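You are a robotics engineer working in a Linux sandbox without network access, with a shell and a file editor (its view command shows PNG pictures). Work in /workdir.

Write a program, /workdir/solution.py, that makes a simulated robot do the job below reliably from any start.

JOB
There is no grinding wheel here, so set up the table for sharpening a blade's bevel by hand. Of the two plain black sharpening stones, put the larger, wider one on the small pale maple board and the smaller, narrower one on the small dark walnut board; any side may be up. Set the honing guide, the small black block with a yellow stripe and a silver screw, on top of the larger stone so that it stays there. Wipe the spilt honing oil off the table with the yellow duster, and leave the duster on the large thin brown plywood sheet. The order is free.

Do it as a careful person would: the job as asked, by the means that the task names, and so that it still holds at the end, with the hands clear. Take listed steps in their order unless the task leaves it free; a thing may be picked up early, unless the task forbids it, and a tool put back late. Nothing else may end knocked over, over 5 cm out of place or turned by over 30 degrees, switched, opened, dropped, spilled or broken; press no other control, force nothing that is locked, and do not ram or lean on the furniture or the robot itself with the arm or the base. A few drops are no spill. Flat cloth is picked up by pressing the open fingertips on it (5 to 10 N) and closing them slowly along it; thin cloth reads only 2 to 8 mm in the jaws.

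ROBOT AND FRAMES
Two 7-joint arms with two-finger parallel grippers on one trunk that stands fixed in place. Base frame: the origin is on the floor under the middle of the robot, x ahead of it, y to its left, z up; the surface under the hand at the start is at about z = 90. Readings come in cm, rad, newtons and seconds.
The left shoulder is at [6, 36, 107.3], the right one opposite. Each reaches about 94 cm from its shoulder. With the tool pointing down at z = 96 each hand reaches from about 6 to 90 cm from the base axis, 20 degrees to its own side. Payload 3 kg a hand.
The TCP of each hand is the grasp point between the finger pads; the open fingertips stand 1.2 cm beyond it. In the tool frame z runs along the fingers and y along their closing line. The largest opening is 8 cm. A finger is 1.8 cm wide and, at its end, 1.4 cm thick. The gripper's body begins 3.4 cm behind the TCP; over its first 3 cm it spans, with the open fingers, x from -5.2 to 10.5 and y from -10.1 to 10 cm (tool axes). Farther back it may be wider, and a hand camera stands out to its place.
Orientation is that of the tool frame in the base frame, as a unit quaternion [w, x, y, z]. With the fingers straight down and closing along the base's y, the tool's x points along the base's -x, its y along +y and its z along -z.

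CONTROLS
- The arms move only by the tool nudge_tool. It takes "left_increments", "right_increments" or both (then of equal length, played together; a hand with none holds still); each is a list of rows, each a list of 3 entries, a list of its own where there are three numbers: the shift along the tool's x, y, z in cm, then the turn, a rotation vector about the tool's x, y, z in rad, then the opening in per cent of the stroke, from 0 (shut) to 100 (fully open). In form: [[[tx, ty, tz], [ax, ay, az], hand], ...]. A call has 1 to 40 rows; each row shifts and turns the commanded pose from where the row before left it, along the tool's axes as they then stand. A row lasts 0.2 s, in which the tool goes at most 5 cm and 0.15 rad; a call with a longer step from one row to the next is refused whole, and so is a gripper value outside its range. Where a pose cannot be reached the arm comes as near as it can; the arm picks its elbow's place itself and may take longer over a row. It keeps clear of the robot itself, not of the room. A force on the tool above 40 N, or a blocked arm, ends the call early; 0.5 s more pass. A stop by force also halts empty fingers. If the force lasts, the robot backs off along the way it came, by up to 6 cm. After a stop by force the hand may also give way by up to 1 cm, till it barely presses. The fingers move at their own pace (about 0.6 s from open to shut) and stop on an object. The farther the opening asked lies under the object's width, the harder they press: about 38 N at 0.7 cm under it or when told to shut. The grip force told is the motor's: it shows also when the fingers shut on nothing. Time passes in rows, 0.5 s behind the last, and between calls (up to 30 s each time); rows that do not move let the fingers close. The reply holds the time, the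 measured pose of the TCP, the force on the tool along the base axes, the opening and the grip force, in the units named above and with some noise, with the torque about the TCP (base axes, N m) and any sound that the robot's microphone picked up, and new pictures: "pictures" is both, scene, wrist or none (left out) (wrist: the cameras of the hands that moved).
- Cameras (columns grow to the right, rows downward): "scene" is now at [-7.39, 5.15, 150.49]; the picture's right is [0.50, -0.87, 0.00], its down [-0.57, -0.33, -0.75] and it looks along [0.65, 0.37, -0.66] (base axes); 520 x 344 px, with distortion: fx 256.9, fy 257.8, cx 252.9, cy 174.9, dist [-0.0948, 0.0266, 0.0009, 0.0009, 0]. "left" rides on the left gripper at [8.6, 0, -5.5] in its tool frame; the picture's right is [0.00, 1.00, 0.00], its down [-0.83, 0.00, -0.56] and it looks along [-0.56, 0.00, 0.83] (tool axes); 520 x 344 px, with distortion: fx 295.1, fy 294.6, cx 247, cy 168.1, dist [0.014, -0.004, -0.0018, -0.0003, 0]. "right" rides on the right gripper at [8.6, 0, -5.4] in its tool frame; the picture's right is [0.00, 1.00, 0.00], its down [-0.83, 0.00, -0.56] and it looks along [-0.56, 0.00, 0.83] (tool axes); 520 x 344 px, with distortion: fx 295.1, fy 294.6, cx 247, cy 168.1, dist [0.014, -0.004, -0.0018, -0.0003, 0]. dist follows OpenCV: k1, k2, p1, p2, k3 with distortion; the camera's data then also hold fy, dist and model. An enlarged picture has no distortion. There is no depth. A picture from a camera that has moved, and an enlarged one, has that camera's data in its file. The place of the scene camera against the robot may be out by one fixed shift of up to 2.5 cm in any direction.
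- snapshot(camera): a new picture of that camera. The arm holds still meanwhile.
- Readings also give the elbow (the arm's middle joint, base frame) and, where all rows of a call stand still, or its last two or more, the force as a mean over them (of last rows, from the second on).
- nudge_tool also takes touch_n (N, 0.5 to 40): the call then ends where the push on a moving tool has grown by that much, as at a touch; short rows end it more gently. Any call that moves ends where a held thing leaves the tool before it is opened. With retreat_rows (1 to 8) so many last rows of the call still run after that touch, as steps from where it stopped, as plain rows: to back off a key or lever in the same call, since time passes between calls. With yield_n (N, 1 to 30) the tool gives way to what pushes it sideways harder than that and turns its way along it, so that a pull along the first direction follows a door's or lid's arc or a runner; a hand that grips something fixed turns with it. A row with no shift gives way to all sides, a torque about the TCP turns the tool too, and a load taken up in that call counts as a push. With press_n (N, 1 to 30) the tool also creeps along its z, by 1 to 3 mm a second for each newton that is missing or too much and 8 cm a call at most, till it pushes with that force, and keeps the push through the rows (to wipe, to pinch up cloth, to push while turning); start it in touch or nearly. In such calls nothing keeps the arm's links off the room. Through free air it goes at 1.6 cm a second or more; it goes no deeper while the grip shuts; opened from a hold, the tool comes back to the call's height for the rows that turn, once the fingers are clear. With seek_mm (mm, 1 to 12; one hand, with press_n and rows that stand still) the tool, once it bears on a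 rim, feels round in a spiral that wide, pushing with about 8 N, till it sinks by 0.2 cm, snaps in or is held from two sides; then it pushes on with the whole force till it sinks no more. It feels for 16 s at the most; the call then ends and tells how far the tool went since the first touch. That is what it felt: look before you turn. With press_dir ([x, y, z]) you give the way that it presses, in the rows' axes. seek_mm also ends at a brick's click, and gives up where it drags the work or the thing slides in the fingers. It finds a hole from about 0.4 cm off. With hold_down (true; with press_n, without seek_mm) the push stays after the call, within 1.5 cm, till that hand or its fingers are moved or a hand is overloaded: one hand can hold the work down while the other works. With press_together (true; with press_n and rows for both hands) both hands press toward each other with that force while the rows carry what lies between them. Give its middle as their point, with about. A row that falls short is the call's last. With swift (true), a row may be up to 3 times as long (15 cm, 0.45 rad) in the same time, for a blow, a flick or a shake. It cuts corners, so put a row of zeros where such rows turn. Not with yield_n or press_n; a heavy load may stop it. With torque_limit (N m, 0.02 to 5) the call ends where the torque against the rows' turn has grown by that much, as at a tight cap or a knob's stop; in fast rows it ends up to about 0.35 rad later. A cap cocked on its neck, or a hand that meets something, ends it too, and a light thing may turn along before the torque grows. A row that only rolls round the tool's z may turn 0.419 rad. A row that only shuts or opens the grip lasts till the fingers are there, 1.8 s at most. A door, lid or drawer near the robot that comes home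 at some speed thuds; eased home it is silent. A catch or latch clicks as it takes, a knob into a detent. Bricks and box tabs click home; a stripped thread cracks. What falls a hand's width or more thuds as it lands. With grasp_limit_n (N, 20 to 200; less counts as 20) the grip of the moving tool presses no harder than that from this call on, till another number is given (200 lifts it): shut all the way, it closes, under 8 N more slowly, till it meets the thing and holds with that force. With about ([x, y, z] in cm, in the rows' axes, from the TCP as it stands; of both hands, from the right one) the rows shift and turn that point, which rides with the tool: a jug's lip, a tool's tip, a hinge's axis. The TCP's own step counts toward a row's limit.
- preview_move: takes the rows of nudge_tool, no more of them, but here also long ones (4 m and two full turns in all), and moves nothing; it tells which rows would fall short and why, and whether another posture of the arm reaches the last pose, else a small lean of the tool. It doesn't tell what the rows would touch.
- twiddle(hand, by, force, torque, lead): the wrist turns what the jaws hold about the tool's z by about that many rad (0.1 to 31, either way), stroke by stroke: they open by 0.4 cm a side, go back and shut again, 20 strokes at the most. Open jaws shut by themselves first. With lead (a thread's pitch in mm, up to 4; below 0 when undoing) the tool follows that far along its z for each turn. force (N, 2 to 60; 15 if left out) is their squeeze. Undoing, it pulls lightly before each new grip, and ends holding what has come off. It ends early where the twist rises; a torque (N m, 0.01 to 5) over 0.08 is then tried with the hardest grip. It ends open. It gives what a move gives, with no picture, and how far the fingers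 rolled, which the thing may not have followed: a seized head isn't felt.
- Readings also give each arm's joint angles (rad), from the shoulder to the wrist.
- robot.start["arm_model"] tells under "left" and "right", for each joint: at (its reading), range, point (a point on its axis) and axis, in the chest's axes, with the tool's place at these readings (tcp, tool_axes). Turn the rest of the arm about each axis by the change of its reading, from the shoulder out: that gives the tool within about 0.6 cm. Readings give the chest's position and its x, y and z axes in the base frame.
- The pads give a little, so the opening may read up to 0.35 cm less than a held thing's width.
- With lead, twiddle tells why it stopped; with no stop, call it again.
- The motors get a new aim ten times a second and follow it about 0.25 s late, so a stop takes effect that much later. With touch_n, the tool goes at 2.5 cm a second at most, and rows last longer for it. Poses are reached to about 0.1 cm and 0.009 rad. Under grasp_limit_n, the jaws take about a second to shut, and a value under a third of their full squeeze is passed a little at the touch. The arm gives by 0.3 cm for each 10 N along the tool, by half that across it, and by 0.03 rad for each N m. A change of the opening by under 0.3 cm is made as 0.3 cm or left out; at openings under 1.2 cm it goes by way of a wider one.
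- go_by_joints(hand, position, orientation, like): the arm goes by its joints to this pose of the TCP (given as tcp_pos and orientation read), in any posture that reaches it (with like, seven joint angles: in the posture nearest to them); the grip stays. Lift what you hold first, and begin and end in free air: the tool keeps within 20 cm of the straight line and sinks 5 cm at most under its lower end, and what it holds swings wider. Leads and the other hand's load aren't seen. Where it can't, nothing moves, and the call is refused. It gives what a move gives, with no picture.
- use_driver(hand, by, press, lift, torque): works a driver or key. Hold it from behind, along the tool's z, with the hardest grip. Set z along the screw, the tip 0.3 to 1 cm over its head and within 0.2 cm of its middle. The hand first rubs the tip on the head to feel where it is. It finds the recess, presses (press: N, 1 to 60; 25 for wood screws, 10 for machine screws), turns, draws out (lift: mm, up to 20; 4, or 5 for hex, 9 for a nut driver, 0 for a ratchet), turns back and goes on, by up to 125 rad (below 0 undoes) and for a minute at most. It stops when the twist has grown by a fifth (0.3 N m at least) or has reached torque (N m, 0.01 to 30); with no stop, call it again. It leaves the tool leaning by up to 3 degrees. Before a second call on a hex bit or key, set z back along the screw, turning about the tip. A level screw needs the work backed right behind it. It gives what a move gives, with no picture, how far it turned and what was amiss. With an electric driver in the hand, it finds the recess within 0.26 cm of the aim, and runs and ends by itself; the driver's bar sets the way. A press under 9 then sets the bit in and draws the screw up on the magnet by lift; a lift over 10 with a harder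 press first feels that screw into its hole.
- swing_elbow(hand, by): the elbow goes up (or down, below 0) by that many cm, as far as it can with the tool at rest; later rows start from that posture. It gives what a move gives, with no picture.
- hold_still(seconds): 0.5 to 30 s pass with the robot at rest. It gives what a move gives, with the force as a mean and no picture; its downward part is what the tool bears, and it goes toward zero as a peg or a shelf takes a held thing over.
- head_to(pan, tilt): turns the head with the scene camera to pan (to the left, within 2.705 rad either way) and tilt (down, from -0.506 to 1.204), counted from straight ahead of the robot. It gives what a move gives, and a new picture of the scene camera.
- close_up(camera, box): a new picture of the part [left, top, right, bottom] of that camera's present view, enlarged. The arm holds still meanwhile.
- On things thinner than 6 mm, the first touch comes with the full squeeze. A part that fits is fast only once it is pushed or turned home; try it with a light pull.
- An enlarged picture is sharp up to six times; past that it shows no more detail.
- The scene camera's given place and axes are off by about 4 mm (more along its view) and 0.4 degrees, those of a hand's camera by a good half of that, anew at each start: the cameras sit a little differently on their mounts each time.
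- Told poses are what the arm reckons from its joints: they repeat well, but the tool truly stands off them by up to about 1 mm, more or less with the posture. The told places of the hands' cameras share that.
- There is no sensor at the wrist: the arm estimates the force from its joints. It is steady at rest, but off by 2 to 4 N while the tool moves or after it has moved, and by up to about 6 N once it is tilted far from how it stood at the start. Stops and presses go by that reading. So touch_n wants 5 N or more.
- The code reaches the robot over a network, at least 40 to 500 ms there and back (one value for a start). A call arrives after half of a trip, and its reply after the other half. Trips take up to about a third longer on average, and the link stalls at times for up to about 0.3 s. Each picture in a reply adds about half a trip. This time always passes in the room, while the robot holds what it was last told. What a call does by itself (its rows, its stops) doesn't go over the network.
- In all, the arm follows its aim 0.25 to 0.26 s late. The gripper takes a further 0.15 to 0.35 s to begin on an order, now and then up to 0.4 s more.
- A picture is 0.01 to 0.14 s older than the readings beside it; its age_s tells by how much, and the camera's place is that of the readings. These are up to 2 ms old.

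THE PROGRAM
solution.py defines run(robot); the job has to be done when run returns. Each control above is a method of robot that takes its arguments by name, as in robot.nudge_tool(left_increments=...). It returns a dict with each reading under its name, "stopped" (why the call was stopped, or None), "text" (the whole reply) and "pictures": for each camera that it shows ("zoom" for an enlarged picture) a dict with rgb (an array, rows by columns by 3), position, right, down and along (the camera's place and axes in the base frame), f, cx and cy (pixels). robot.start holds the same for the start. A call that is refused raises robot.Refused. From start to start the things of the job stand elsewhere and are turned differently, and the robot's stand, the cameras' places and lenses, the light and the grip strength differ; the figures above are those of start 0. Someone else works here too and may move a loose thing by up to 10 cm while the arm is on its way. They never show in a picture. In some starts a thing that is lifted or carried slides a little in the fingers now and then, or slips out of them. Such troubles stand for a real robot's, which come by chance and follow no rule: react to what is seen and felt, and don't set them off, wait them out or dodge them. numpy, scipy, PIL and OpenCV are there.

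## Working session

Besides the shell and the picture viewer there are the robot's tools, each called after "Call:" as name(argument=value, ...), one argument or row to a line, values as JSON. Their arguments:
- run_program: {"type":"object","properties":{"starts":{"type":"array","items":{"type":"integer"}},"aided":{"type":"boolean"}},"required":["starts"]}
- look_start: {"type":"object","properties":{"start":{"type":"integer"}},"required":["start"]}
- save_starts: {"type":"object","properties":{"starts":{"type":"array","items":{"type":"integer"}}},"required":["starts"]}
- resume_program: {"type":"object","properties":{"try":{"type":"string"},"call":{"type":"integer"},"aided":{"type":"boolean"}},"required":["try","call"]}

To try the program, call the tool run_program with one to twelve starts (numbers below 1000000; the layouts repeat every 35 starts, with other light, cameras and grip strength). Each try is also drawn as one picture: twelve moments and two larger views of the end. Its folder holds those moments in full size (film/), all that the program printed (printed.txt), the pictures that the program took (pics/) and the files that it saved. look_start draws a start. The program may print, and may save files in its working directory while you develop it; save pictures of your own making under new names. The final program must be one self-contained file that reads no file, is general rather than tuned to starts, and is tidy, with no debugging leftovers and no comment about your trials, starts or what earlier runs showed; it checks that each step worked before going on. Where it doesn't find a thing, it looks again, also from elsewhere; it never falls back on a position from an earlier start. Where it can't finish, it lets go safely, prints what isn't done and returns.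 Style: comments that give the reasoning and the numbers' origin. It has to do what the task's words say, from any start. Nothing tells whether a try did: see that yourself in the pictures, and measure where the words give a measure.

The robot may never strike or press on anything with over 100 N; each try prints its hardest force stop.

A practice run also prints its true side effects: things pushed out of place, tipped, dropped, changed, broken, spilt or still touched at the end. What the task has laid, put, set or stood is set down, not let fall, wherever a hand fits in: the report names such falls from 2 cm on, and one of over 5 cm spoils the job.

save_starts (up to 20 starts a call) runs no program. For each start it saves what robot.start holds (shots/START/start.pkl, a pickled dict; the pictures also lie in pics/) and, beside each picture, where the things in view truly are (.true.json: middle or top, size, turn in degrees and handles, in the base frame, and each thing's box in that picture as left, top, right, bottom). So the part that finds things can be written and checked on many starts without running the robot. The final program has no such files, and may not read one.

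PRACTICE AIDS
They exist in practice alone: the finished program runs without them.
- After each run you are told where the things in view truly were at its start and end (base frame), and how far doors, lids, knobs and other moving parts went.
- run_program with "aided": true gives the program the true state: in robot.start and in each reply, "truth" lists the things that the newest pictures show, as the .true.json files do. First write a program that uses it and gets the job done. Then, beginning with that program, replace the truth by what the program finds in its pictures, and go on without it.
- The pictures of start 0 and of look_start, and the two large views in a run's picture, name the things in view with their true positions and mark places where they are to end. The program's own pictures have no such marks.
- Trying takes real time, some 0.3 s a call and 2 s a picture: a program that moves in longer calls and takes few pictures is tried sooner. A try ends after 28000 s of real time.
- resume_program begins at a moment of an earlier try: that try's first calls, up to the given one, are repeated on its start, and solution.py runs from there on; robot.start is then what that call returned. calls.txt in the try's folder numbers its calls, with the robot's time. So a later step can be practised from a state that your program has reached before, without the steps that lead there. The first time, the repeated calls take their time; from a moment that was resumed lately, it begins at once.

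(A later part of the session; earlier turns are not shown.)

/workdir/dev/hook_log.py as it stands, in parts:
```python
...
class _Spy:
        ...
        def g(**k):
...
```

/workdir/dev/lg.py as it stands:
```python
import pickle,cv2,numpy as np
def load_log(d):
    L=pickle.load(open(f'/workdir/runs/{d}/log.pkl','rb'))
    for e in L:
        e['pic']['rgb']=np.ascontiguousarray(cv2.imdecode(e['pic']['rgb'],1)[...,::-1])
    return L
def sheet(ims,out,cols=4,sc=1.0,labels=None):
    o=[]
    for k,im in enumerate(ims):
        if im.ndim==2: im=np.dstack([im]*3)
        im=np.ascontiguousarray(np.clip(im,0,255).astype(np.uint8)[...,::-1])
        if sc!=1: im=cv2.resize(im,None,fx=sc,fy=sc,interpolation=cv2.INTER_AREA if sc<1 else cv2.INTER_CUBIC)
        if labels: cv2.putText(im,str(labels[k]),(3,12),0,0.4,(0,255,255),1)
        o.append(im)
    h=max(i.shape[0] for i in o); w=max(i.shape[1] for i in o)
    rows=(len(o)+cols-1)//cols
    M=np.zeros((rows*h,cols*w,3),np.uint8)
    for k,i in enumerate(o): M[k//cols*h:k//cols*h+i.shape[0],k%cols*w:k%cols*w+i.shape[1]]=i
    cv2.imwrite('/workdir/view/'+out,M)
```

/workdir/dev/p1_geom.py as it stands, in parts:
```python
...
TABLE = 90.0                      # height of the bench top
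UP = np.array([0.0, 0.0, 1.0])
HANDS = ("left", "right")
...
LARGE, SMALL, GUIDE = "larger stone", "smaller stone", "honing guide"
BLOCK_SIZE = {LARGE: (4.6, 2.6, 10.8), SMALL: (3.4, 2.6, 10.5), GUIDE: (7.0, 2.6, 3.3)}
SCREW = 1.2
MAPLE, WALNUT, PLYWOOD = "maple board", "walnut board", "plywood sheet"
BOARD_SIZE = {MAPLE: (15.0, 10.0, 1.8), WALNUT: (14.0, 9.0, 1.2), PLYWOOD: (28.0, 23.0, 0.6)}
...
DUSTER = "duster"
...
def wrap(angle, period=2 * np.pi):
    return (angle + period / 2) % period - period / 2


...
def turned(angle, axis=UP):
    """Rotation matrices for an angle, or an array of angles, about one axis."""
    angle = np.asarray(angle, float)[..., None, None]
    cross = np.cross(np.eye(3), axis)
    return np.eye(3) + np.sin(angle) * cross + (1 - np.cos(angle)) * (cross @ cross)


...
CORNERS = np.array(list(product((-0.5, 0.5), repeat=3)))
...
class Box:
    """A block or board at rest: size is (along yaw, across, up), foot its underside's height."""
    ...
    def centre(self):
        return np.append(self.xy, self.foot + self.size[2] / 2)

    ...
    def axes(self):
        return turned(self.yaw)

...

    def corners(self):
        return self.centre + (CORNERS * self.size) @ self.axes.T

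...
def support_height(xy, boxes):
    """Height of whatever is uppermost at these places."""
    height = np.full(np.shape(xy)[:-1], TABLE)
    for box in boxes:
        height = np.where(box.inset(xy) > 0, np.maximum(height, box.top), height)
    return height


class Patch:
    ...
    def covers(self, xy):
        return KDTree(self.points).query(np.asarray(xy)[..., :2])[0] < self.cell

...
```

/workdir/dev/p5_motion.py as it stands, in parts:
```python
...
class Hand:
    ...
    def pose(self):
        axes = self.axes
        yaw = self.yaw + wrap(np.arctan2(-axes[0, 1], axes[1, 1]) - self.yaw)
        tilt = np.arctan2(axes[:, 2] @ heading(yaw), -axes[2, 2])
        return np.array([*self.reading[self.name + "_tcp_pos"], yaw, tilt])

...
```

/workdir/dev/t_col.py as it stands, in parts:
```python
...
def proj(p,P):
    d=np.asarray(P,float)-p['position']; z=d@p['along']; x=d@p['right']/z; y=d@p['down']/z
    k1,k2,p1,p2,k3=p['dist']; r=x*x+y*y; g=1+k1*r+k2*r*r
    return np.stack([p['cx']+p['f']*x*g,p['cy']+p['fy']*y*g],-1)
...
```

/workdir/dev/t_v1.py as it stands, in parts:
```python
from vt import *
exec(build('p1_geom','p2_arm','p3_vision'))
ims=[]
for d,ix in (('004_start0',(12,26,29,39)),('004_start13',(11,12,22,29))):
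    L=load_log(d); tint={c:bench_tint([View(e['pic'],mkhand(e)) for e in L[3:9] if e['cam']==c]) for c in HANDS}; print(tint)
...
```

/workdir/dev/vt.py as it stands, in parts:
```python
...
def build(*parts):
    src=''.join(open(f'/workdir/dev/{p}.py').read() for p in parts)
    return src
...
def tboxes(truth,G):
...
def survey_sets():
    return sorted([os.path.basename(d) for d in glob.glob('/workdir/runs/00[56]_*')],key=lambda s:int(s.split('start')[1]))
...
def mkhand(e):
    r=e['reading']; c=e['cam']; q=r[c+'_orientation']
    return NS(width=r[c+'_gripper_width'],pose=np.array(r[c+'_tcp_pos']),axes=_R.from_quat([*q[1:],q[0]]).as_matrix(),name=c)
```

View /workdir/view/a.png

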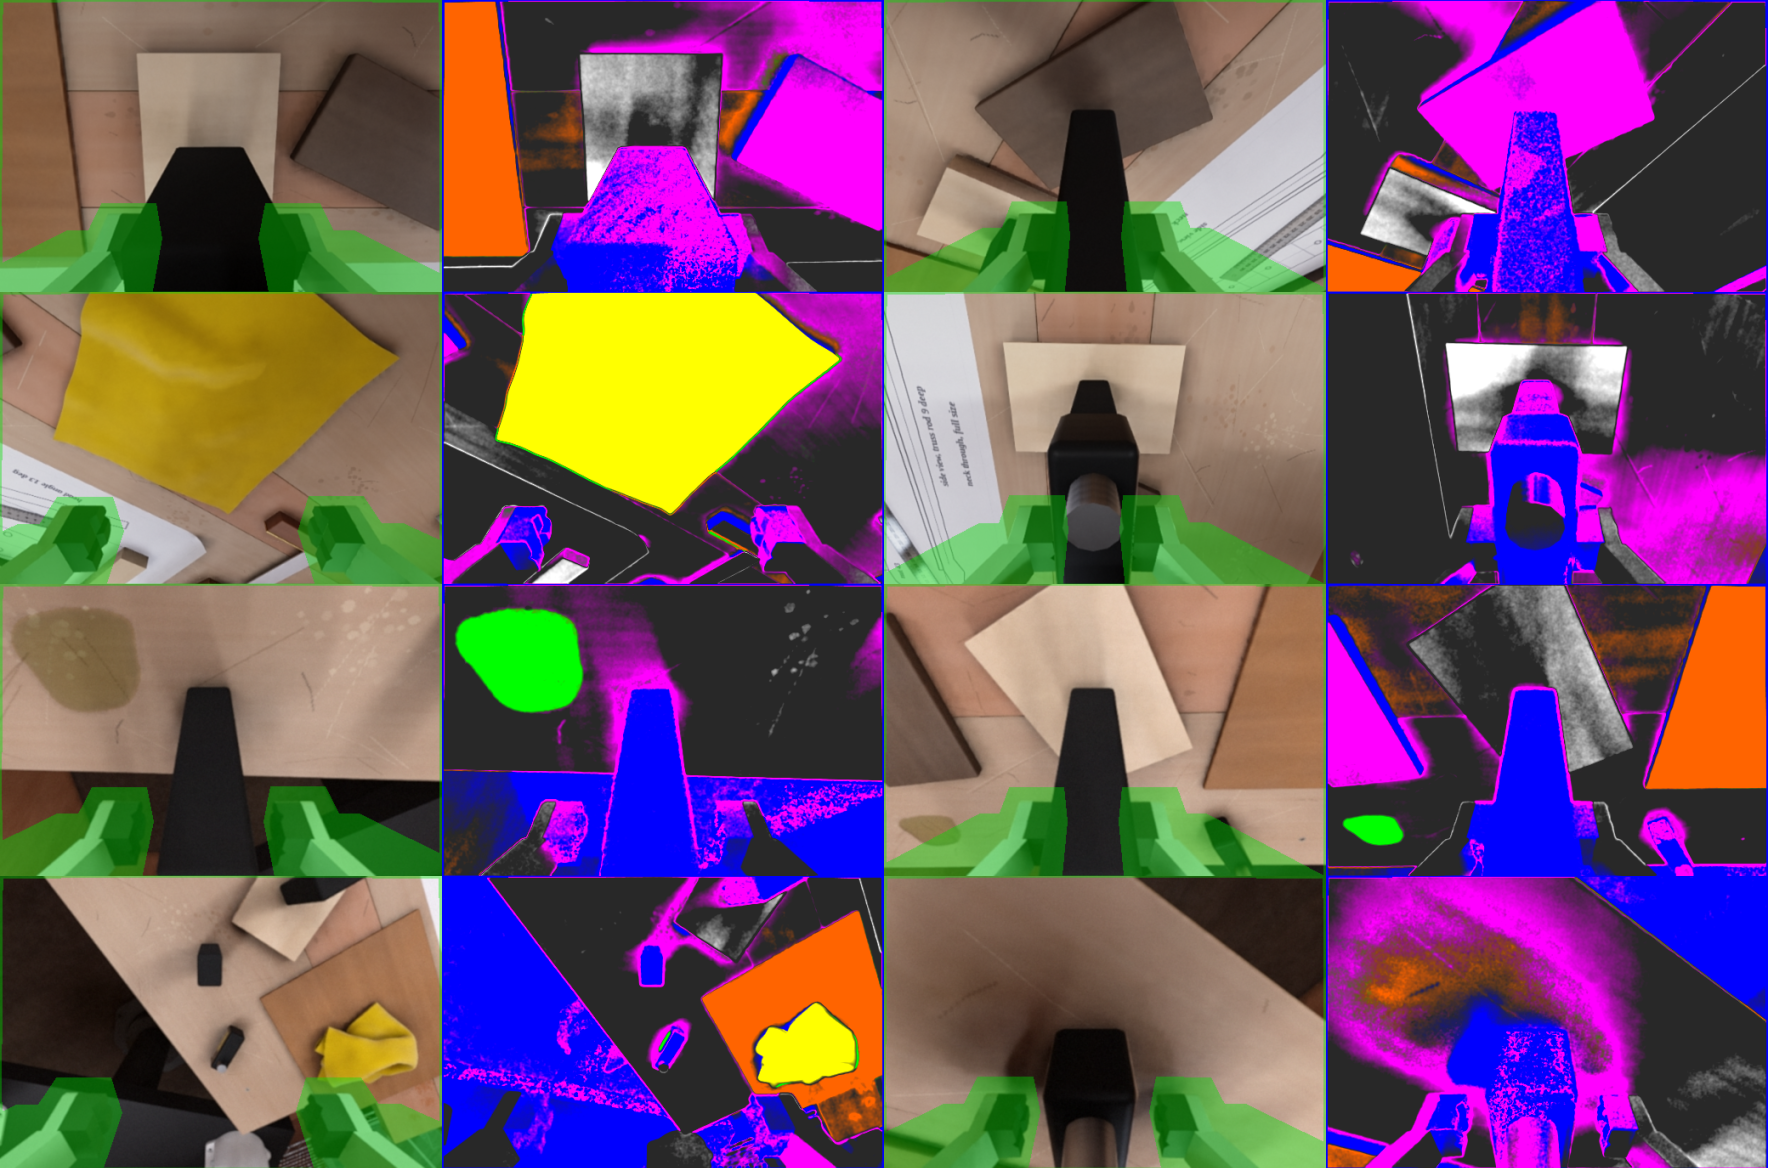

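```bash
cd /workdir
cat > dev/p3_vision.py <<'EOF'

# ------------------------------------------------------------------ seeing

CELL = 0.4            # of the plan of the bench; a pixel is about 0.17 cm from the survey's height
PLAN = np.stack(np.meshgrid(np.arange(-10, 130, CELL), np.arange(-120, 120, CELL), indexing="ij"), -1)
EDGES = np.array([(a, a | bit) for a in range(8) for bit in (1, 2, 4) if not a & bit])
# Corners of the tip and of the link of one finger in the tool frame, y counted from its pad.
FINGER = [list(product((-1.0, 1.0), (-0.1, 1.8), (-2.0, 1.35))),
          list(product((-1.1, 1.1), (0.6, 2.2), (-1.5, -0.5))) + list(product((-1.3, 1.3), (1.6, 4.6), (-4.0, -3.0)))]


def ramp(value, zero, one):
    return np.clip((value - zero) / (one - zero), 0, 1)


def near(value, middle, width):
    """1 within `width` of the middle, fading to 0 at twice that."""
    return ramp(np.abs(value - middle), 2 * width, width)


def morph(mask, how, radius):
    disc = cv2.getStructuringElement(cv2.MORPH_ELLIPSE, (2 * round(radius) + 1,) * 2)
    return cv2.morphologyEx(mask.astype(np.uint8), how, disc) > 0


def largest_part(mask):
    labels, count = ndimage.label(mask)
    return labels == 1 + np.bincount(labels.ravel())[1:].argmax() if count else mask


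def on_plan(mask, xy):
    """The plan's values at these places."""
    index = np.clip(np.round((xy[..., :2] - PLAN[0, 0]) / CELL).astype(int), 0, np.array(mask.shape) - 1)
    return mask[index[..., 0], index[..., 1]]


def pixels(image, uv):
    """The image's values at a table of pixel positions; 0 outside the picture."""
    parts = np.array_split(uv.astype(np.float32), len(uv) // 30000 + 1)       # OpenCV's limit on rows
    return np.concatenate([cv2.remap(image, part, None, cv2.INTER_LINEAR) for part in parts])


class View:
    """A picture of a hand's camera, freed of distortion, with its colours taken relative to
    the bench's wood so that exposure and colour cast drop out:
    light = log of brightness, red = log of R/G, yellow = log of G/B."""

    def __init__(self, picture, hand):
        self.position = np.array(picture["position"], float)
        self.axes = np.column_stack([picture[key] for key in ("right", "down", "along")])
        self.lens = np.array([[picture["f"], 0, picture["cx"]], [0, picture["fy"], picture["cy"]], [0, 0, 1]])
        rgb = cv2.GaussianBlur(picture["rgb"].astype(np.float32), (0, 0), 0.8) + 1
        layers = cv2.undistort(np.dstack([rgb, np.ones_like(rgb[..., 0])]), self.lens, np.array(picture["dist"]))
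        rgb, self.valid = np.maximum(layers[..., :3], 1), layers[..., 3] > 0.99
        for part, side in product(FINGER, (-1, 1)):
            points = (np.array(part) + (0, hand.width / 2, 0)) * (1, side, 1)
            self.valid &= ~self.outline(hand.pose[:3] + points @ hand.axes.T)
        self.colour = np.log(np.dstack([rgb.mean(2), rgb[..., 0] / rgb[..., 1], rgb[..., 1] / rgb[..., 2]]))
        self.light = self.red = self.yellow = None

    def project(self, points):
        seen = (points - self.position) @ self.axes
        return seen[..., :2] / np.maximum(seen[..., 2:], 0.5) * self.lens.diagonal()[:2] + self.lens[:2, 2]

    def outline(self, points):
        """The pixels that a convex body with these corners covers."""
        mask = np.zeros(self.valid.shape, np.uint8)
        cv2.fillConvexPoly(mask, cv2.convexHull(np.round(self.project(points)).astype(np.int32)), 1)
        return mask > 0

    def sample(self, image, xy, height):
        """The image's values at a table of places."""
        return pixels(image.astype(np.float32), self.project(np.dstack([xy, np.broadcast_to(height, xy.shape[:2])])))

    def balance(self, tint):
        """Takes the bench's brightness from the pixels of its tint, a (red, yellow) pair."""
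        wood = self.valid & (np.abs(self.colour[..., 1:] - tint) < 0.04).all(2) & (self.colour[..., 0] > 4.2)
        light = np.percentile(self.colour[wood, 0], 60) if wood.sum() > 500 else 5.1
        self.light, self.red, self.yellow = np.moveaxis(self.colour - (light, *tint), 2, 0).astype(np.float32)
        return self

    def likeness(self, what):
        """From 0 to 1, whether each pixel could be of that material, in light or in shadow.

        Their (light, red, yellow): bench (0, 0, 0), its reddish plank (0, .10, .04), paper
        (.4, -.17, -.17), maple (.3, -.09, -.03), walnut (-.45, .03, -.02), plywood (-.2, .15, .18),
        oil (-.3, .01, .22), duster (-.2, .03, over .8), black (under -1.2).
        """
        light, red, yellow = self.light, self.red, self.yellow
        if what in BLOCK_SIZE:
            return ramp(light, -0.55, -0.95)
        return {
            "bench": lambda: ramp(light, -0.6, -0.4) * near(red, 0.04, 0.08) * near(yellow, 0.015, 0.05),
            "oil": lambda: ramp(light, -1.0, -0.7) * near(red, 0.01, 0.05) * near(yellow, 0.27, 0.11),
            DUSTER: lambda: ramp(light, -1.7, -1.3) * ramp(yellow, 0.4, 0.7) * ramp(red, 0.35, 0.25),
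            MAPLE: lambda: ramp(red - 0.3 * light, 0.12, 0.02) * near(yellow, -0.02, 0.09),
            WALNUT: lambda: ramp(light, -0.1, -0.25) * ramp(light, -2.2, -1.7) * near(yellow, 0.02, 0.12),
            PLYWOOD: lambda: ramp(light, -1.1, -0.8) * near(red, 0.18, 0.08) * near(yellow, 0.22, 0.09),
        }[what]()

    def relief(self, name):
        """An image that steps up by 1 or more across that thing's outline, from outside to inside."""
        if name == MAPLE:
            return (self.light - 2 * self.red + self.yellow) / 0.25
        if name == PLYWOOD:
            return (self.red + self.yellow) / 0.15
        return -self.light / (0.27 if name == WALNUT else 0.5)


def bench_tint(views):
    """The commonest tint near that of pale wood, (.17, .14) give or take .06 of colour cast."""
    colours = np.vstack([view.colour[view.valid & (view.colour[..., 0] > 4.5), 1:] for view in views])
    counts, *ticks = np.histogram2d(*colours.T, bins=80, range=[(0, 0.4)] * 2)
    tints = np.stack(np.meshgrid(*(t[:-1] + 0.0025 for t in ticks), indexing="ij"), -1)
    weight = ndimage.gaussian_filter(counts, 2.5) * np.exp(-((tints - (0.17, 0.14)) ** 2).sum(-1) / (2 * 0.06 ** 2))
    return tints.reshape(-1, 2)[weight.argmax()]


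def plan_of(views, what, height=TABLE, hiding=()):
    """For each cell of the plan, the mean likeness to that material in the views that show it."""
    sums = np.zeros(PLAN.shape[:2] + (2,))
    for view in views:
        shown = view.valid & (view.light > -1.3)
        for corners in hiding:
            shown &= ~view.outline(corners)
        sums += view.sample(np.dstack([view.likeness(what) * shown, shown]), PLAN, height)
    return sums[..., 0] / np.maximum(sums[..., 1], 0.5)


@dataclass(frozen=True)
class Fit:
    """How the pictures bear a box out, in cm of its outline: edge found, wrong colour, in view."""
    box: Box
    found: float
    wrong: float
    seen: float

    @property
    def merit(self):
        """Near 1 if all is right; a few cm of outline alone count for little."""
        return (self.found - self.wrong) / (self.seen + 6.0)


class Finder:
    """Finds one block or board by matching its outline, known from its size, with the edges
    in some pictures. Edges, unlike colours, hold up in the shadow of the hand."""

    def __init__(self, views, name, others, hiding=()):
        self.views, self.name, self.layers = views, name, []
        self.supports = [box for box in others if name in BLOCK_SIZE and (box.name in BOARD_SIZE or name == GUIDE)]
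        hiding = [*hiding, *(box.grown(0.25).corners() for box in others if box.name in BLOCK_SIZE)]
        for view in views:
            shown = view.valid.copy()
            for corners in hiding:
                shown &= ~view.outline(corners)
            if name in BOARD_SIZE:
                shown &= ~morph(view.likeness(DUSTER) > 0.5, cv2.MORPH_DILATE, 3)
            self.layers.append(np.dstack([view.relief(name), view.likeness(name), shown]).astype(np.float32))

    def weigh(self, size, centres, axes, reach):
        """Rows of (found, wrong, seen) for boxes of one size, comparing pixels `reach` cm to
        either side of the outline."""
        size = np.array(size)
        if self.name in (MAPLE, PLYWOOD):             # their sides are shaded: only the top shows its colour
            centres, size = centres + size[2] / 2 * UP, size * (1, 1, 0)
        corners = centres[:, None] + (CORNERS * size) @ axes.transpose(0, 2, 1)
        total = np.zeros((3, len(centres)))
        for view, layers in zip(self.views, self.layers):
            # An edge is on the outline if just one of its two faces is turned to the camera.
            eye = (view.position - centres)[:, None] @ axes
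            box, edge = np.nonzero((eye * CORNERS[EDGES].sum(1) > size / 2).sum(2) == 1)
            ends = corners[box[:, None], EDGES[edge]]
            scale = view.lens[0, 0] / np.maximum((ends.mean(1) - view.position) @ view.axes[:, 2], 3.0)
            uv = view.project(ends)
            run = uv[:, 1] - uv[:, 0]
            length = np.linalg.norm(run, axis=1) + 1e-6
            out = run[:, ::-1] * (1, -1) / length[:, None]
            out *= np.sign((out * (uv[:, 0] - view.project(centres)[box])).sum(1))[:, None]
            out *= np.maximum(2.2, reach * scale)[:, None]
            points = uv[:, :1] + np.linspace(0.1, 0.9, 9)[:, None] * run[:, None]
            inside, outside = pixels(layers, points - out[:, None]), pixels(layers, points + out[:, None])
            step = ramp(inside[..., 0] - outside[..., 0], 0.3, 1.0)
            shown = (inside[..., 2] > 0.99) & (outside[..., 2] > 0.99)
            for row, value in zip(total, (step * inside[..., 1], 1 - inside[..., 1], 1)):
                row += np.bincount(box, (value * shown).mean(1) * length / scale, len(centres))
        return total.T

    def climb(self, size, place, guesses, reaches, lever):
        """Improves each guess, three numbers that `place` turns into centre and axes, from coarse
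        to fine; the third is an angle with that lever. Gives the guesses and their weights."""
        moves = np.array(list(product((0, -1, 1), repeat=3))) * (1, 1, 1 / lever)
        for reach in reaches:
            for stride in (0.8, 0.5, 0.3):
                tries = (guesses[:, None] + moves * stride * reach).reshape(-1, 3)
                weights = sum(self.weigh(size, *place(tries), share * reach) for share in (1.0, 0.5))
                best = (weights[:, 0] - weights[:, 1]).reshape(len(guesses), -1).argmax(1)
                guesses = tries.reshape(len(guesses), -1, 3)[np.arange(len(guesses)), best]
        return guesses, self.weigh(size, *place(guesses), self.leeway)

    @property
    def leeway(self):
        """Several views disagree by the cameras' errors, about 0.3 cm; one alone is sharper."""
        return (0.45 if len(self.views) > 1 else 0.3) * (1.5 if self.name in BOARD_SIZE else 1.0)

    def resting(self, size):
        """How (x, y, yaw) place a box of that size on whatever is under its middle."""
        return lambda rows: (np.column_stack([rows[:, :2], support_height(rows[:, :2], self.supports) + size[2] / 2]),
                             turned(rows[:, 2]))

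    def settle(self, size, guesses):
        place, coarse = self.resting(size), 1.3 if self.name in BOARD_SIZE else 0.7
        rows, weights = self.climb(size, place, guesses, coarse * np.array([1, 0.6, 0.35]), np.hypot(*size[:2]) / 2)
        feet = place(rows)[0][:, 2] - size[2] / 2
        return [Fit(Box(self.name, size, row[:2], row[2], foot), *weight) for row, foot, weight in zip(rows, feet, weights)]

    def refit(self, box):
        return self.settle(box.size, np.array([[*box.xy, box.yaw]]))[0]

    def search(self, region):
        """The best fits, lying on any side, with the middle in that region of the plan."""
        board = self.name in BOARD_SIZE
        stride = 4 if board else 2
        places = PLAN[::stride, ::stride][region[::stride, ::stride]]
        a, b, c = (BOARD_SIZE if board else BLOCK_SIZE)[self.name]
        fits = []
        for size in [(a, b, c)] if board else [(a, b, c), (c, a, b), (b, c, a)]:
            place = self.resting(size)
            # Only places at which the box's middle could be of the right material are tried.
            height = place(np.column_stack([places, np.zeros(len(places))]))[0][:, 2:]
            votes = np.zeros((len(places), 2))
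            for view, layers in zip(self.views, self.layers):
                blurred = cv2.blur(np.dstack([layers[..., 1] * layers[..., 2], layers[..., 2]]), (41, 41) if board else (9, 9))
                votes += view.sample(blurred, places[:, None], height)[:, 0]
            share = votes[:, 0] / (votes[:, 1] + 0.1)
            seeds = places[np.argsort(-share)[:min(1500 if board else 500, np.sum(share > 0.45))]]
            if not len(seeds):
                continue
            lever = np.hypot(*size[:2]) / 2
            yaws = np.arange(0, np.pi, np.pi / np.clip(round(2.2 * lever), 8, 24))
            rows = np.column_stack([np.repeat(seeds, len(yaws), 0), np.tile(yaws, len(seeds))])
            found, wrong, seen = self.weigh(size, *place(rows), 1.3 if board else 0.7).T
            rows, starts = rows[np.argsort(-(found - wrong) / (seen + 12))], []
            while len(rows) and len(starts) < 10:
                starts.append(rows[0])
                apart = np.hypot(np.linalg.norm(rows[:, :2] - rows[0, :2], axis=1),
                                 lever * wrap(rows[:, 2] - rows[0, 2], np.pi))
                rows = rows[apart > 0.8 * stride]
            fits += self.settle(size, np.array(starts))
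        return sorted(fits, key=lambda fit: -fit.merit)
EOF
python3 - <<'EOF'
s=open('/workdir/dev/p1_geom.py').read()
s=s.replace('''    def corners(self):
        return self.centre''','''    def grown(self, margin):
        bulk = self.bulk
        return replace(bulk, name="", size=tuple(np.add(bulk.size, 2 * margin)), foot=bulk.foot - margin)

    def corners(self):
        return self.centre''')
open('/workdir/dev/p1_geom.py','w').write(s)
EOF
cat > dev/t_guide.py <<'EOF'
from vt import *
exec(build('p1_geom','p2_arm','p3_vision'))
np.set_printoptions(precision=2,suppress=True,linewidth=200)
# fit the guide's and the stones' sizes on close views
for name,grid in ((GUIDE,[(l,w,h) for l in (6.8,7.0) for w in (2.4,2.6) for h in (2.6,2.8,3.0,3.2,3.4,3.6)]),):
  tot=np.zeros(len(grid))
  for d in ('004_start0','004_start1','004_start13','004_start18'):
    L=load_log(d); tint={c:bench_tint([View(e['pic'],mkhand(e)) for e in L[3:9] if e['cam']==c]) for c in HANDS}
    for e in L[3:]:
        B=tboxes(e['truth'],globals())
        if name not in B or e['extra']['load'] or B[name].foot>91: continue
        v=View(e['pic'],mkhand(e)).balance(tint[e['cam']])
        if np.linalg.norm(v.position-B[name].centre)>36: continue
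        F=Finder([v],name,[b for b in B.values() if b.name!=name])
        r=[]
        for s in grid:
            f=F.refit(replace(B[name],size=s)); w=F.weigh(s,f.box.centre[None],f.box.axes[None],0.05)[0]; r.append((w[0]-w[1])/(w[2]+1))
        tot+=r; k=np.argmax(r); print(d,e['n'],grid[k],round(r[k],2))
  for k in np.argsort(-tot)[:6]: print(grid[k],tot[k])
EOF
cd dev; python3 t_guide.py
```

```text
004_start0 19 (6.8, 2.4, 2.6) 0.0
004_start0 21 (6.8, 2.4, 2.6) 0.0
004_start0 112 (6.8, 2.6, 2.8) 0.95
004_start0 114 (7.0, 2.6, 2.6) 0.95
004_start0 116 (6.8, 2.4, 3.4) 0.87
004_start1 20 (7.0, 2.6, 3.6) 0.86
004_start1 22 (6.8, 2.4, 2.6) 0.0
004_start1 32 (7.0, 2.6, 3.6) 0.66
004_start1 88 (6.8, 2.4, 3.0) 0.87
004_start1 90 (6.8, 2.4, 2.8) 0.83
004_start1 92 (7.0, 2.4, 3.0) 0.87
004_start13 19 (6.8, 2.4, 2.6) 0.0
004_start13 21 (6.8, 2.4, 2.6) 0.0
004_start13 71 (6.8, 2.6, 2.6) 0.52
004_start13 73 (7.0, 2.4, 3.2) 0.51
004_start13 86 (6.8, 2.4, 2.8) 0.95
004_start13 88 (7.0, 2.4, 2.8) 0.95
004_start13 90 (7.0, 2.4, 3.0) 0.84
004_start18 53 (6.8, 2.4, 2.6) 0.94
004_start18 55 (6.8, 2.4, 2.6) 0.39
004_start18 71 (7.0, 2.4, 3.4) 0.92
004_start18 73 (7.0, 2.4, 3.2) 0.74
004_start18 83 (6.8, 2.4, 2.6) 0.0
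004_start18 87 (7.0, 2.6, 3.6) 0.92
004_start18 89 (6.8, 2.6, 2.6) 0.84
004_start18 91 (6.8, 2.4, 3.0) 0.87
004_start18 103 (6.8, 2.4, 2.6) 0.91
004_start18 107 (6.8, 2.4, 2.6) 0.95
004_start18 109 (6.8, 2.4, 2.6) 0.94
004_start18 111 (7.0, 2.4, 2.6) 0.9
(6.8, 2.4, 3.0) 18.380305602524867
(6.8, 2.4, 2.8) 18.362201363249195
(7.0, 2.4, 2.6) 18.212659763779097
(6.8, 2.4, 2.6) 17.988617681060965
(7.0, 2.4, 2.8) 17.604657437081023
(7.0, 2.4, 3.0) 17.51939384144214
```

```bash
cd /workdir; ls runs/002_start7/pics | head -30; cat > dev/t_g2.py <<'EOF'
from vt import *
exec(build('p1_geom','p2_arm','p3_vision'))
ims=[]
for d,ns in (('004_start1',(20,32)),('004_start13',(71,73)),('004_start18',(71,73,87)),('004_start0',(17,))):
    for e in load_log(d):
        if e['n'] in ns:
            B=tboxes(e['truth'],globals()); v=View(e['pic'],mkhand(e)); g=replace(B[GUIDE],size=(7,2.6,3.0))
            im=cv2.undistort(e['pic']['rgb'],v.lens,np.array(e['pic']['dist'])); c=v.project(g.centre); S=6
            M=np.array([[S,0,240-S*c[0]],[0,S,240-S*c[1]]]); im=cv2.warpAffine(im,M,(480,480),flags=cv2.INTER_CUBIC)
            im=(255*(im/255.)**.6).astype(np.uint8)
            uv=(v.project(g.corners())-c)*S+240
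            for a,b in EDGES: cv2.line(im,tuple(uv[a].astype(int).tolist()),tuple(uv[b].astype(int).tolist()),(0,255,0),1)
            ims.append(im)
sheet(ims,'a.png',4,0.9)
EOF
cd dev; python3 t_g2.py
```

```text
000_left.json
000_left.png
000_right.json
000_right.png
000_scene.json
000_scene.png
001_scene.json
001_scene.png
002_zoom.json
002_zoom.png
003_scene.json
003_scene.png
004_zoom.json
004_zoom.png
005_left.json
005_left.png
006_zoom.json
006_zoom.png
009_left.json
009_left.png
013_left.json
013_left.png
013_scene.json
013_scene.png
014_left.json
014_left.png
014_scene.json
014_scene.png
015_scene.json
015_scene.png
```

View /workdir/view/a.png

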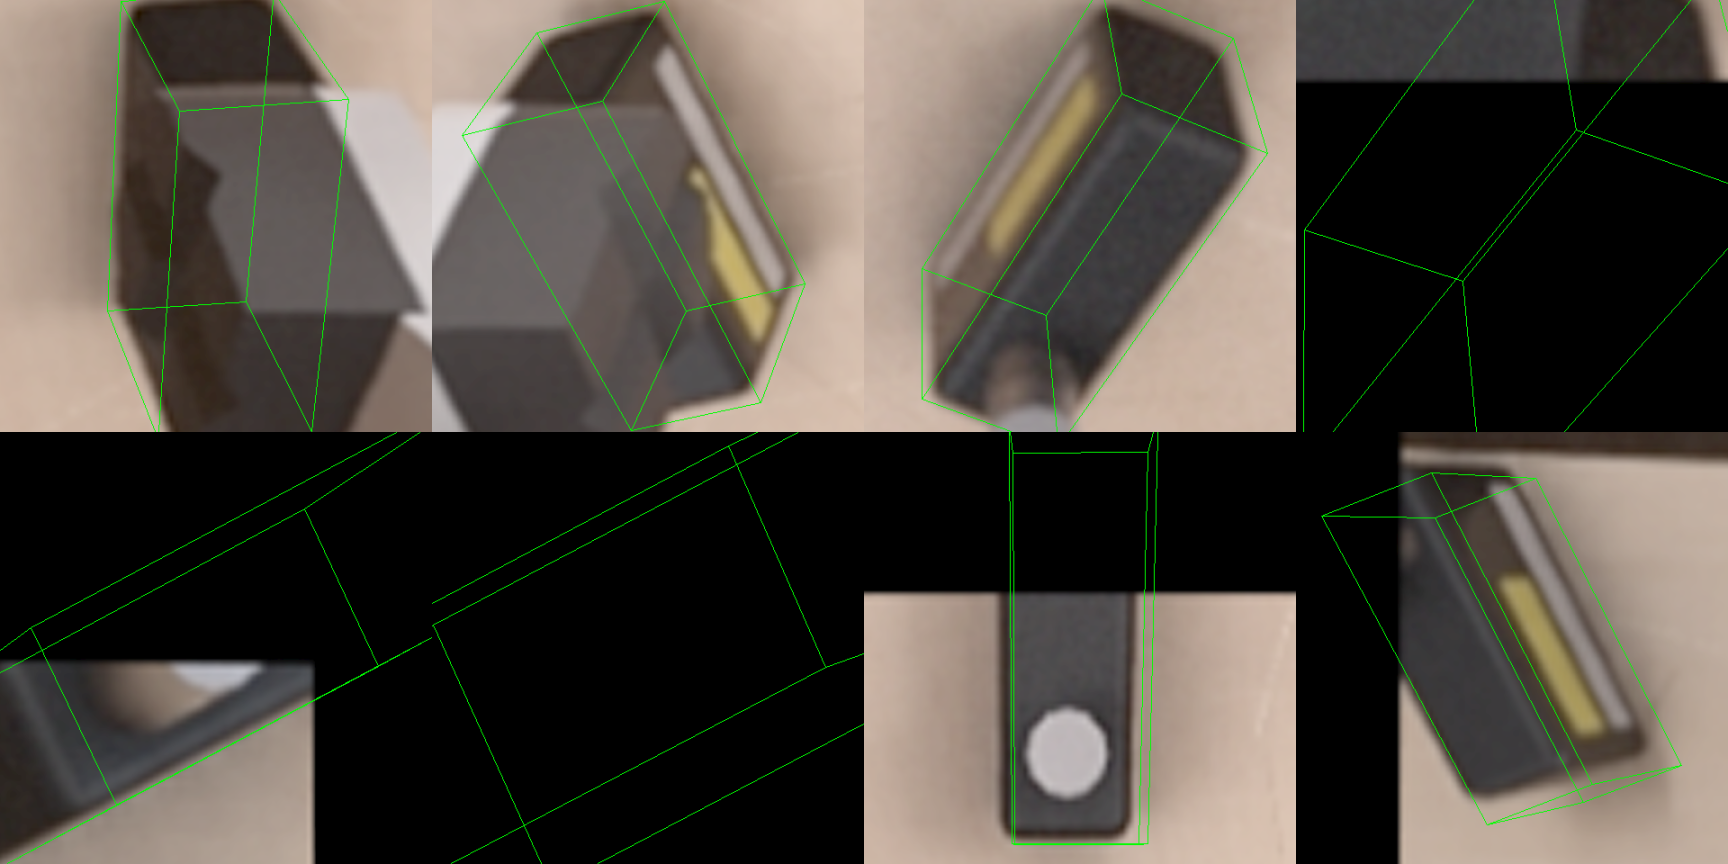

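```bash
cd /workdir; sed -i 's/GUIDE: (7.0, 2.6, 3.3)/GUIDE: (7.0, 2.6, 3.0)/; s/^SCREW = 1.2/SCREW = 1.5/' dev/p1_geom.py
cat > dev/t_v2.py <<'EOF'
from vt import *
exec(build('p1_geom','p2_arm','p3_vision'))
np.set_printoptions(precision=2,suppress=True,linewidth=200)
sets=survey_sets()[int(sys.argv[1])::int(sys.argv[2])]
ims=[]
for d in sets:
    L=load_log(d); B=tboxes(L[0]['truth'],globals()); E=L[3:9]; t0=time.time()
    V=[View(e['pic'],mkhand(e)) for e in E]
    for c in HANDS:
        vs=[v for v,e in zip(V,E) if e['cam']==c]; tint=bench_tint(vs)
        for v in vs: v.balance(tint)
    bench=plan_of(V,'bench')>0.5; cloth=plan_of(V,DUSTER,TABLE+1)>0.5
    zone=morph(largest_part(morph(bench|cloth|(plan_of(V,PLYWOOD)>.5),cv2.MORPH_OPEN,3)),cv2.MORPH_CLOSE,25)
    oil=plan_of(V,'oil')>0.5
    o=np.zeros(zone.shape+(3,)); o[zone]=60; o[bench]+=(90,60,40); o[cloth]=(255,255,0); o[oil]=(0,255,0); ims.append(o[:,100:])
    out=d[4:]
    for n in (MAPLE,WALNUT,PLYWOOD,LARGE,SMALL,GUIDE):
        F=Finder(V,n,[b for b in B.values() if b.name in BOARD_SIZE and b.name!=n]); fits=F.search(zone)
        good=[f for f in fits if np.linalg.norm(f.box.xy-B[n].xy)<1.5 and abs(f.box.size[2]-B[n].size[2])<.5]
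        bad=[f for f in fits if np.linalg.norm(f.box.xy-B[n].xy)>=1.5 or abs(f.box.size[2]-B[n].size[2])>=.5]
        g=good[0] if good else None
        who=[m[:2] for m,b in B.items() if bad and np.linalg.norm(b.xy-bad[0].box.xy)<2.5]
        out+=' |%s '%n[:2]+('%.2f e%.1f a%.0f'%(g.merit,np.linalg.norm(g.box.xy-B[n].xy),abs(np.degrees(wrap(g.box.yaw-B[n].yaw,np.pi)))) if g else 'MISS')+(' x%.2f%s'%(bad[0].merit,''.join(who)) if bad else '')
    print(out,'%.0fs'%(time.time()-t0),flush=True)
sheet(ims,'z%s.png'%sys.argv[1],4,0.8)
EOF
cd dev; export OMP_NUM_THREADS=1; python3 t_v2.py 0 2 > /tmp/a.txt 2>&1 & cd /workdir/dev; OMP_NUM_THREADS=1 python3 t_v2.py 1 2 > /tmp/b.txt 2>&1; wait; cat /tmp/a.txt /tmp/b.txt
```

```text
start2 |ma 0.95 e0.1 a0 x0.30 |wa 0.94 e0.2 a1 x0.35 |pl 0.93 e0.2 a0 x0.60 |la 0.87 e0.1 a1 x0.44sm |sm 0.79 e0.1 a8 x0.89la |ho 0.44 e0.3 a2 x0.82la 5s
start4 |ma 0.81 e0.1 a1 x0.47ma |wa 0.89 e0.3 a0 x0.40 |pl 0.79 e0.2 a0 x0.28 |la 0.73 e0.2 a2 x0.50 |sm 0.66 e0.4 a11 x0.58la |ho 0.67 e0.2 a1 x0.83sm 4s
start6 |ma 0.89 e0.5 a0 x0.30 |wa 0.84 e0.4 a0 x0.60 |pl 0.88 e0.2 a1 x0.68 |la 0.72 e0.1 a15 x0.45sm |sm 0.85 e0.2 a2 x0.91la |ho 0.48 e0.1 a1 x0.85sm 5s
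start8 |ma 0.97 e0.4 a0 x0.39 |wa 0.87 e0.5 a0 x0.59wa |pl 0.84 e0.6 a0 x0.13 |la 0.69 e0.5 a6 x0.67 |sm 0.76 e0.1 a10 x0.91la |ho 0.56 e0.4 a1 x0.78sm 5s
start10 |ma 0.96 e0.5 a0 x0.36 |wa 0.90 e0.3 a0 x0.46 |pl 0.93 e0.3 a0 x0.48 |la 0.80 e0.2 a6 x0.39 |sm 0.88 e0.3 a2 x0.81la |ho 0.69 e0.2 a0 x0.88sm 5s
start14 |ma 0.96 e0.2 a1 x0.46 |wa 0.84 e0.4 a2 x0.61 |pl 0.86 e0.3 a0 x0.36 |la 0.80 e0.2 a3 x0.26sm |sm 0.80 e0.5 a14 x0.81la |ho 0.63 e0.3 a0 x0.85sm 4s
start35 |ma 0.97 e0.4 a0 x0.45 |wa 0.88 e0.4 a0 x0.12 |pl 0.85 e0.6 a1 x0.33 |la 0.79 e0.2 a4 x0.45la |sm 0.81 e0.2 a1 x0.88la |ho 0.65 e0.6 a0 x0.82la 5s
start39 |ma 0.77 e0.4 a0 x0.40 |wa 0.88 e0.8 a1 x0.38 |pl 0.83 e0.2 a1 x0.30 |la 0.74 e0.7 a1 x0.68 |sm 0.88 e0.2 a4 x0.73 |ho 0.64 e0.2 a0 x0.77sm 4s
start44 |ma 0.95 e0.3 a0 x0.45 |wa 0.95 e0.4 a0 x0.14 |pl 0.84 e0.1 a1 x0.45pl |la 0.88 e0.3 a0 x0.44 |sm 0.82 e0.2 a6 x0.84la |ho 0.62 e0.3 a0 x0.77sm 5s
start47 |ma 0.95 e0.3 a0 x0.47 |wa 0.82 e0.4 a1 x0.19 |pl 0.89 e0.1 a0 x0.26 |la 0.88 e0.2 a1 x0.43sm |sm 0.76 e0.1 a0 x0.87la |ho 0.57 e0.1 a3 x0.75sm 4s
start51 |ma 0.81 e0.0 a0 x0.40 |wa 0.90 e0.4 a1 x0.62 |pl 0.93 e0.1 a0 x0.38 |la 0.78 e0.1 a1 x0.33sm |sm 0.80 e0.1 a7 x0.87la |ho 0.49 e0.4 a0 x0.86sm 5s
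start53 |ma 0.87 e0.6 a1 x0.31 |wa 0.88 e1.3 a0 x0.67 |pl 0.87 e0.5 a0 x0.30 |la 0.77 e0.4 a1 x0.40 |sm 0.78 e0.5 a5 x0.79la |ho 0.84 e0.6 a1 x0.80sm 4s
start3 |ma 0.87 e0.4 a2 x0.33 |wa 0.92 e0.6 a1 x0.70wa |pl 0.91 e0.6 a0 x0.45 |la 0.83 e0.3 a1 x0.32 |sm 0.81 e0.3 a5 x0.87la |ho 0.64 e0.4 a0 x0.82sm 5s
start5 |ma 0.98 e0.5 a1 x0.46 |wa 0.75 e0.7 a0 x0.50 |pl 0.92 e0.3 a0 x0.27 |la 0.89 e0.1 a4 x0.37sm |sm 0.78 e0.4 a2 x0.90la |ho 0.64 e0.3 a2 x0.83sm 5s
start7 |ma 0.97 e0.6 a0 x0.51 |wa 0.83 e0.5 a0 x0.13 |pl 0.87 e0.6 a0 x0.33 |la 0.94 e0.3 a2 x0.28 |sm 0.91 e0.3 a1 x0.91la |ho 0.75 e0.3 a0 x0.80sm 5s
start9 |ma 0.93 e0.2 a0 x0.41 |wa 0.92 e0.5 a0 x0.12 |pl 0.82 e0.1 a2 x0.33pl |la 0.85 e0.2 a1 x0.32 |sm 0.75 e0.1 a7 x0.88la |ho 0.64 e0.4 a1 x0.80sm 5s
start11 |ma 0.98 e0.1 a1 x0.37 |wa 0.95 e0.2 a1 x0.36 |pl 0.74 e0.2 a0 x0.19 |la 0.67 e0.2 a11 x0.43sm |sm 0.86 e0.0 a8 x0.68la |ho 0.30 e0.5 a2 x0.79sm 5s
start15 |ma 0.94 e0.1 a0 x0.40 |wa 0.83 e0.6 a0 x0.47wa |pl 0.89 e0.3 a0 x0.48pl |la 0.66 e0.3 a8 x0.44 |sm 0.76 e0.2 a3 x0.76la |ho 0.43 e0.2 a0 x0.79sm 5s
start36 |ma 0.93 e0.1 a0 x0.28 |wa 0.86 e0.5 a1 x0.45 |pl 0.91 e0.1 a1 x0.42pl |la 0.75 e0.1 a5 x0.36 |sm 0.82 e0.1 a10 x0.89la |ho 0.36 e0.0 a2 x0.82sm 5s
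start42 |ma 0.94 e0.3 a0 x0.41 |wa 0.91 e0.2 a1 x0.05 |pl 0.83 e0.4 a0 x0.34 |la 0.61 e0.5 a7 x0.57 |sm 0.73 e0.3 a0 x0.81la |ho 0.59 e0.0 a90 x0.78sm 5s
start45 |ma 0.96 e0.4 a0 x0.39 |wa 0.96 e0.1 a1 x0.66 |pl 0.93 e0.4 a0 x0.42pl |la 0.77 e0.2 a9 x0.38 |sm 0.87 e0.3 a5 x0.85la |ho 0.70 e0.4 a1 x0.84sm 5s
start48 |ma 0.87 e0.3 a2 x0.46 |wa 0.91 e0.3 a1 x0.22 |pl 0.85 e0.5 a2 x0.43pl |la 0.69 e0.2 a0 x0.36sm |sm 0.75 e0.4 a7 x0.88la |ho 0.43 e0.4 a88 x0.82sm 5s
start52 |ma 0.82 e0.2 a1 x0.40 |wa 0.95 e0.1 a0 x0.27 |pl 0.87 e0.2 a0 x0.38pl |la 0.91 e0.2 a1 x0.31sm |sm 0.93 e0.2 a0 x0.92la |ho 0.46 e0.2 a1 x0.84sm 5s
start54 |ma 0.89 e0.3 a1 x0.37 |wa 0.89 e0.6 a1 x0.67 |pl 0.89 e0.3 a0 x0.19 |la 0.65 e0.2 a4 x0.52 |sm 0.71 e0.3 a3 x0.65la |ho 0.41 e0.1 a2 x0.75sm 5s
```

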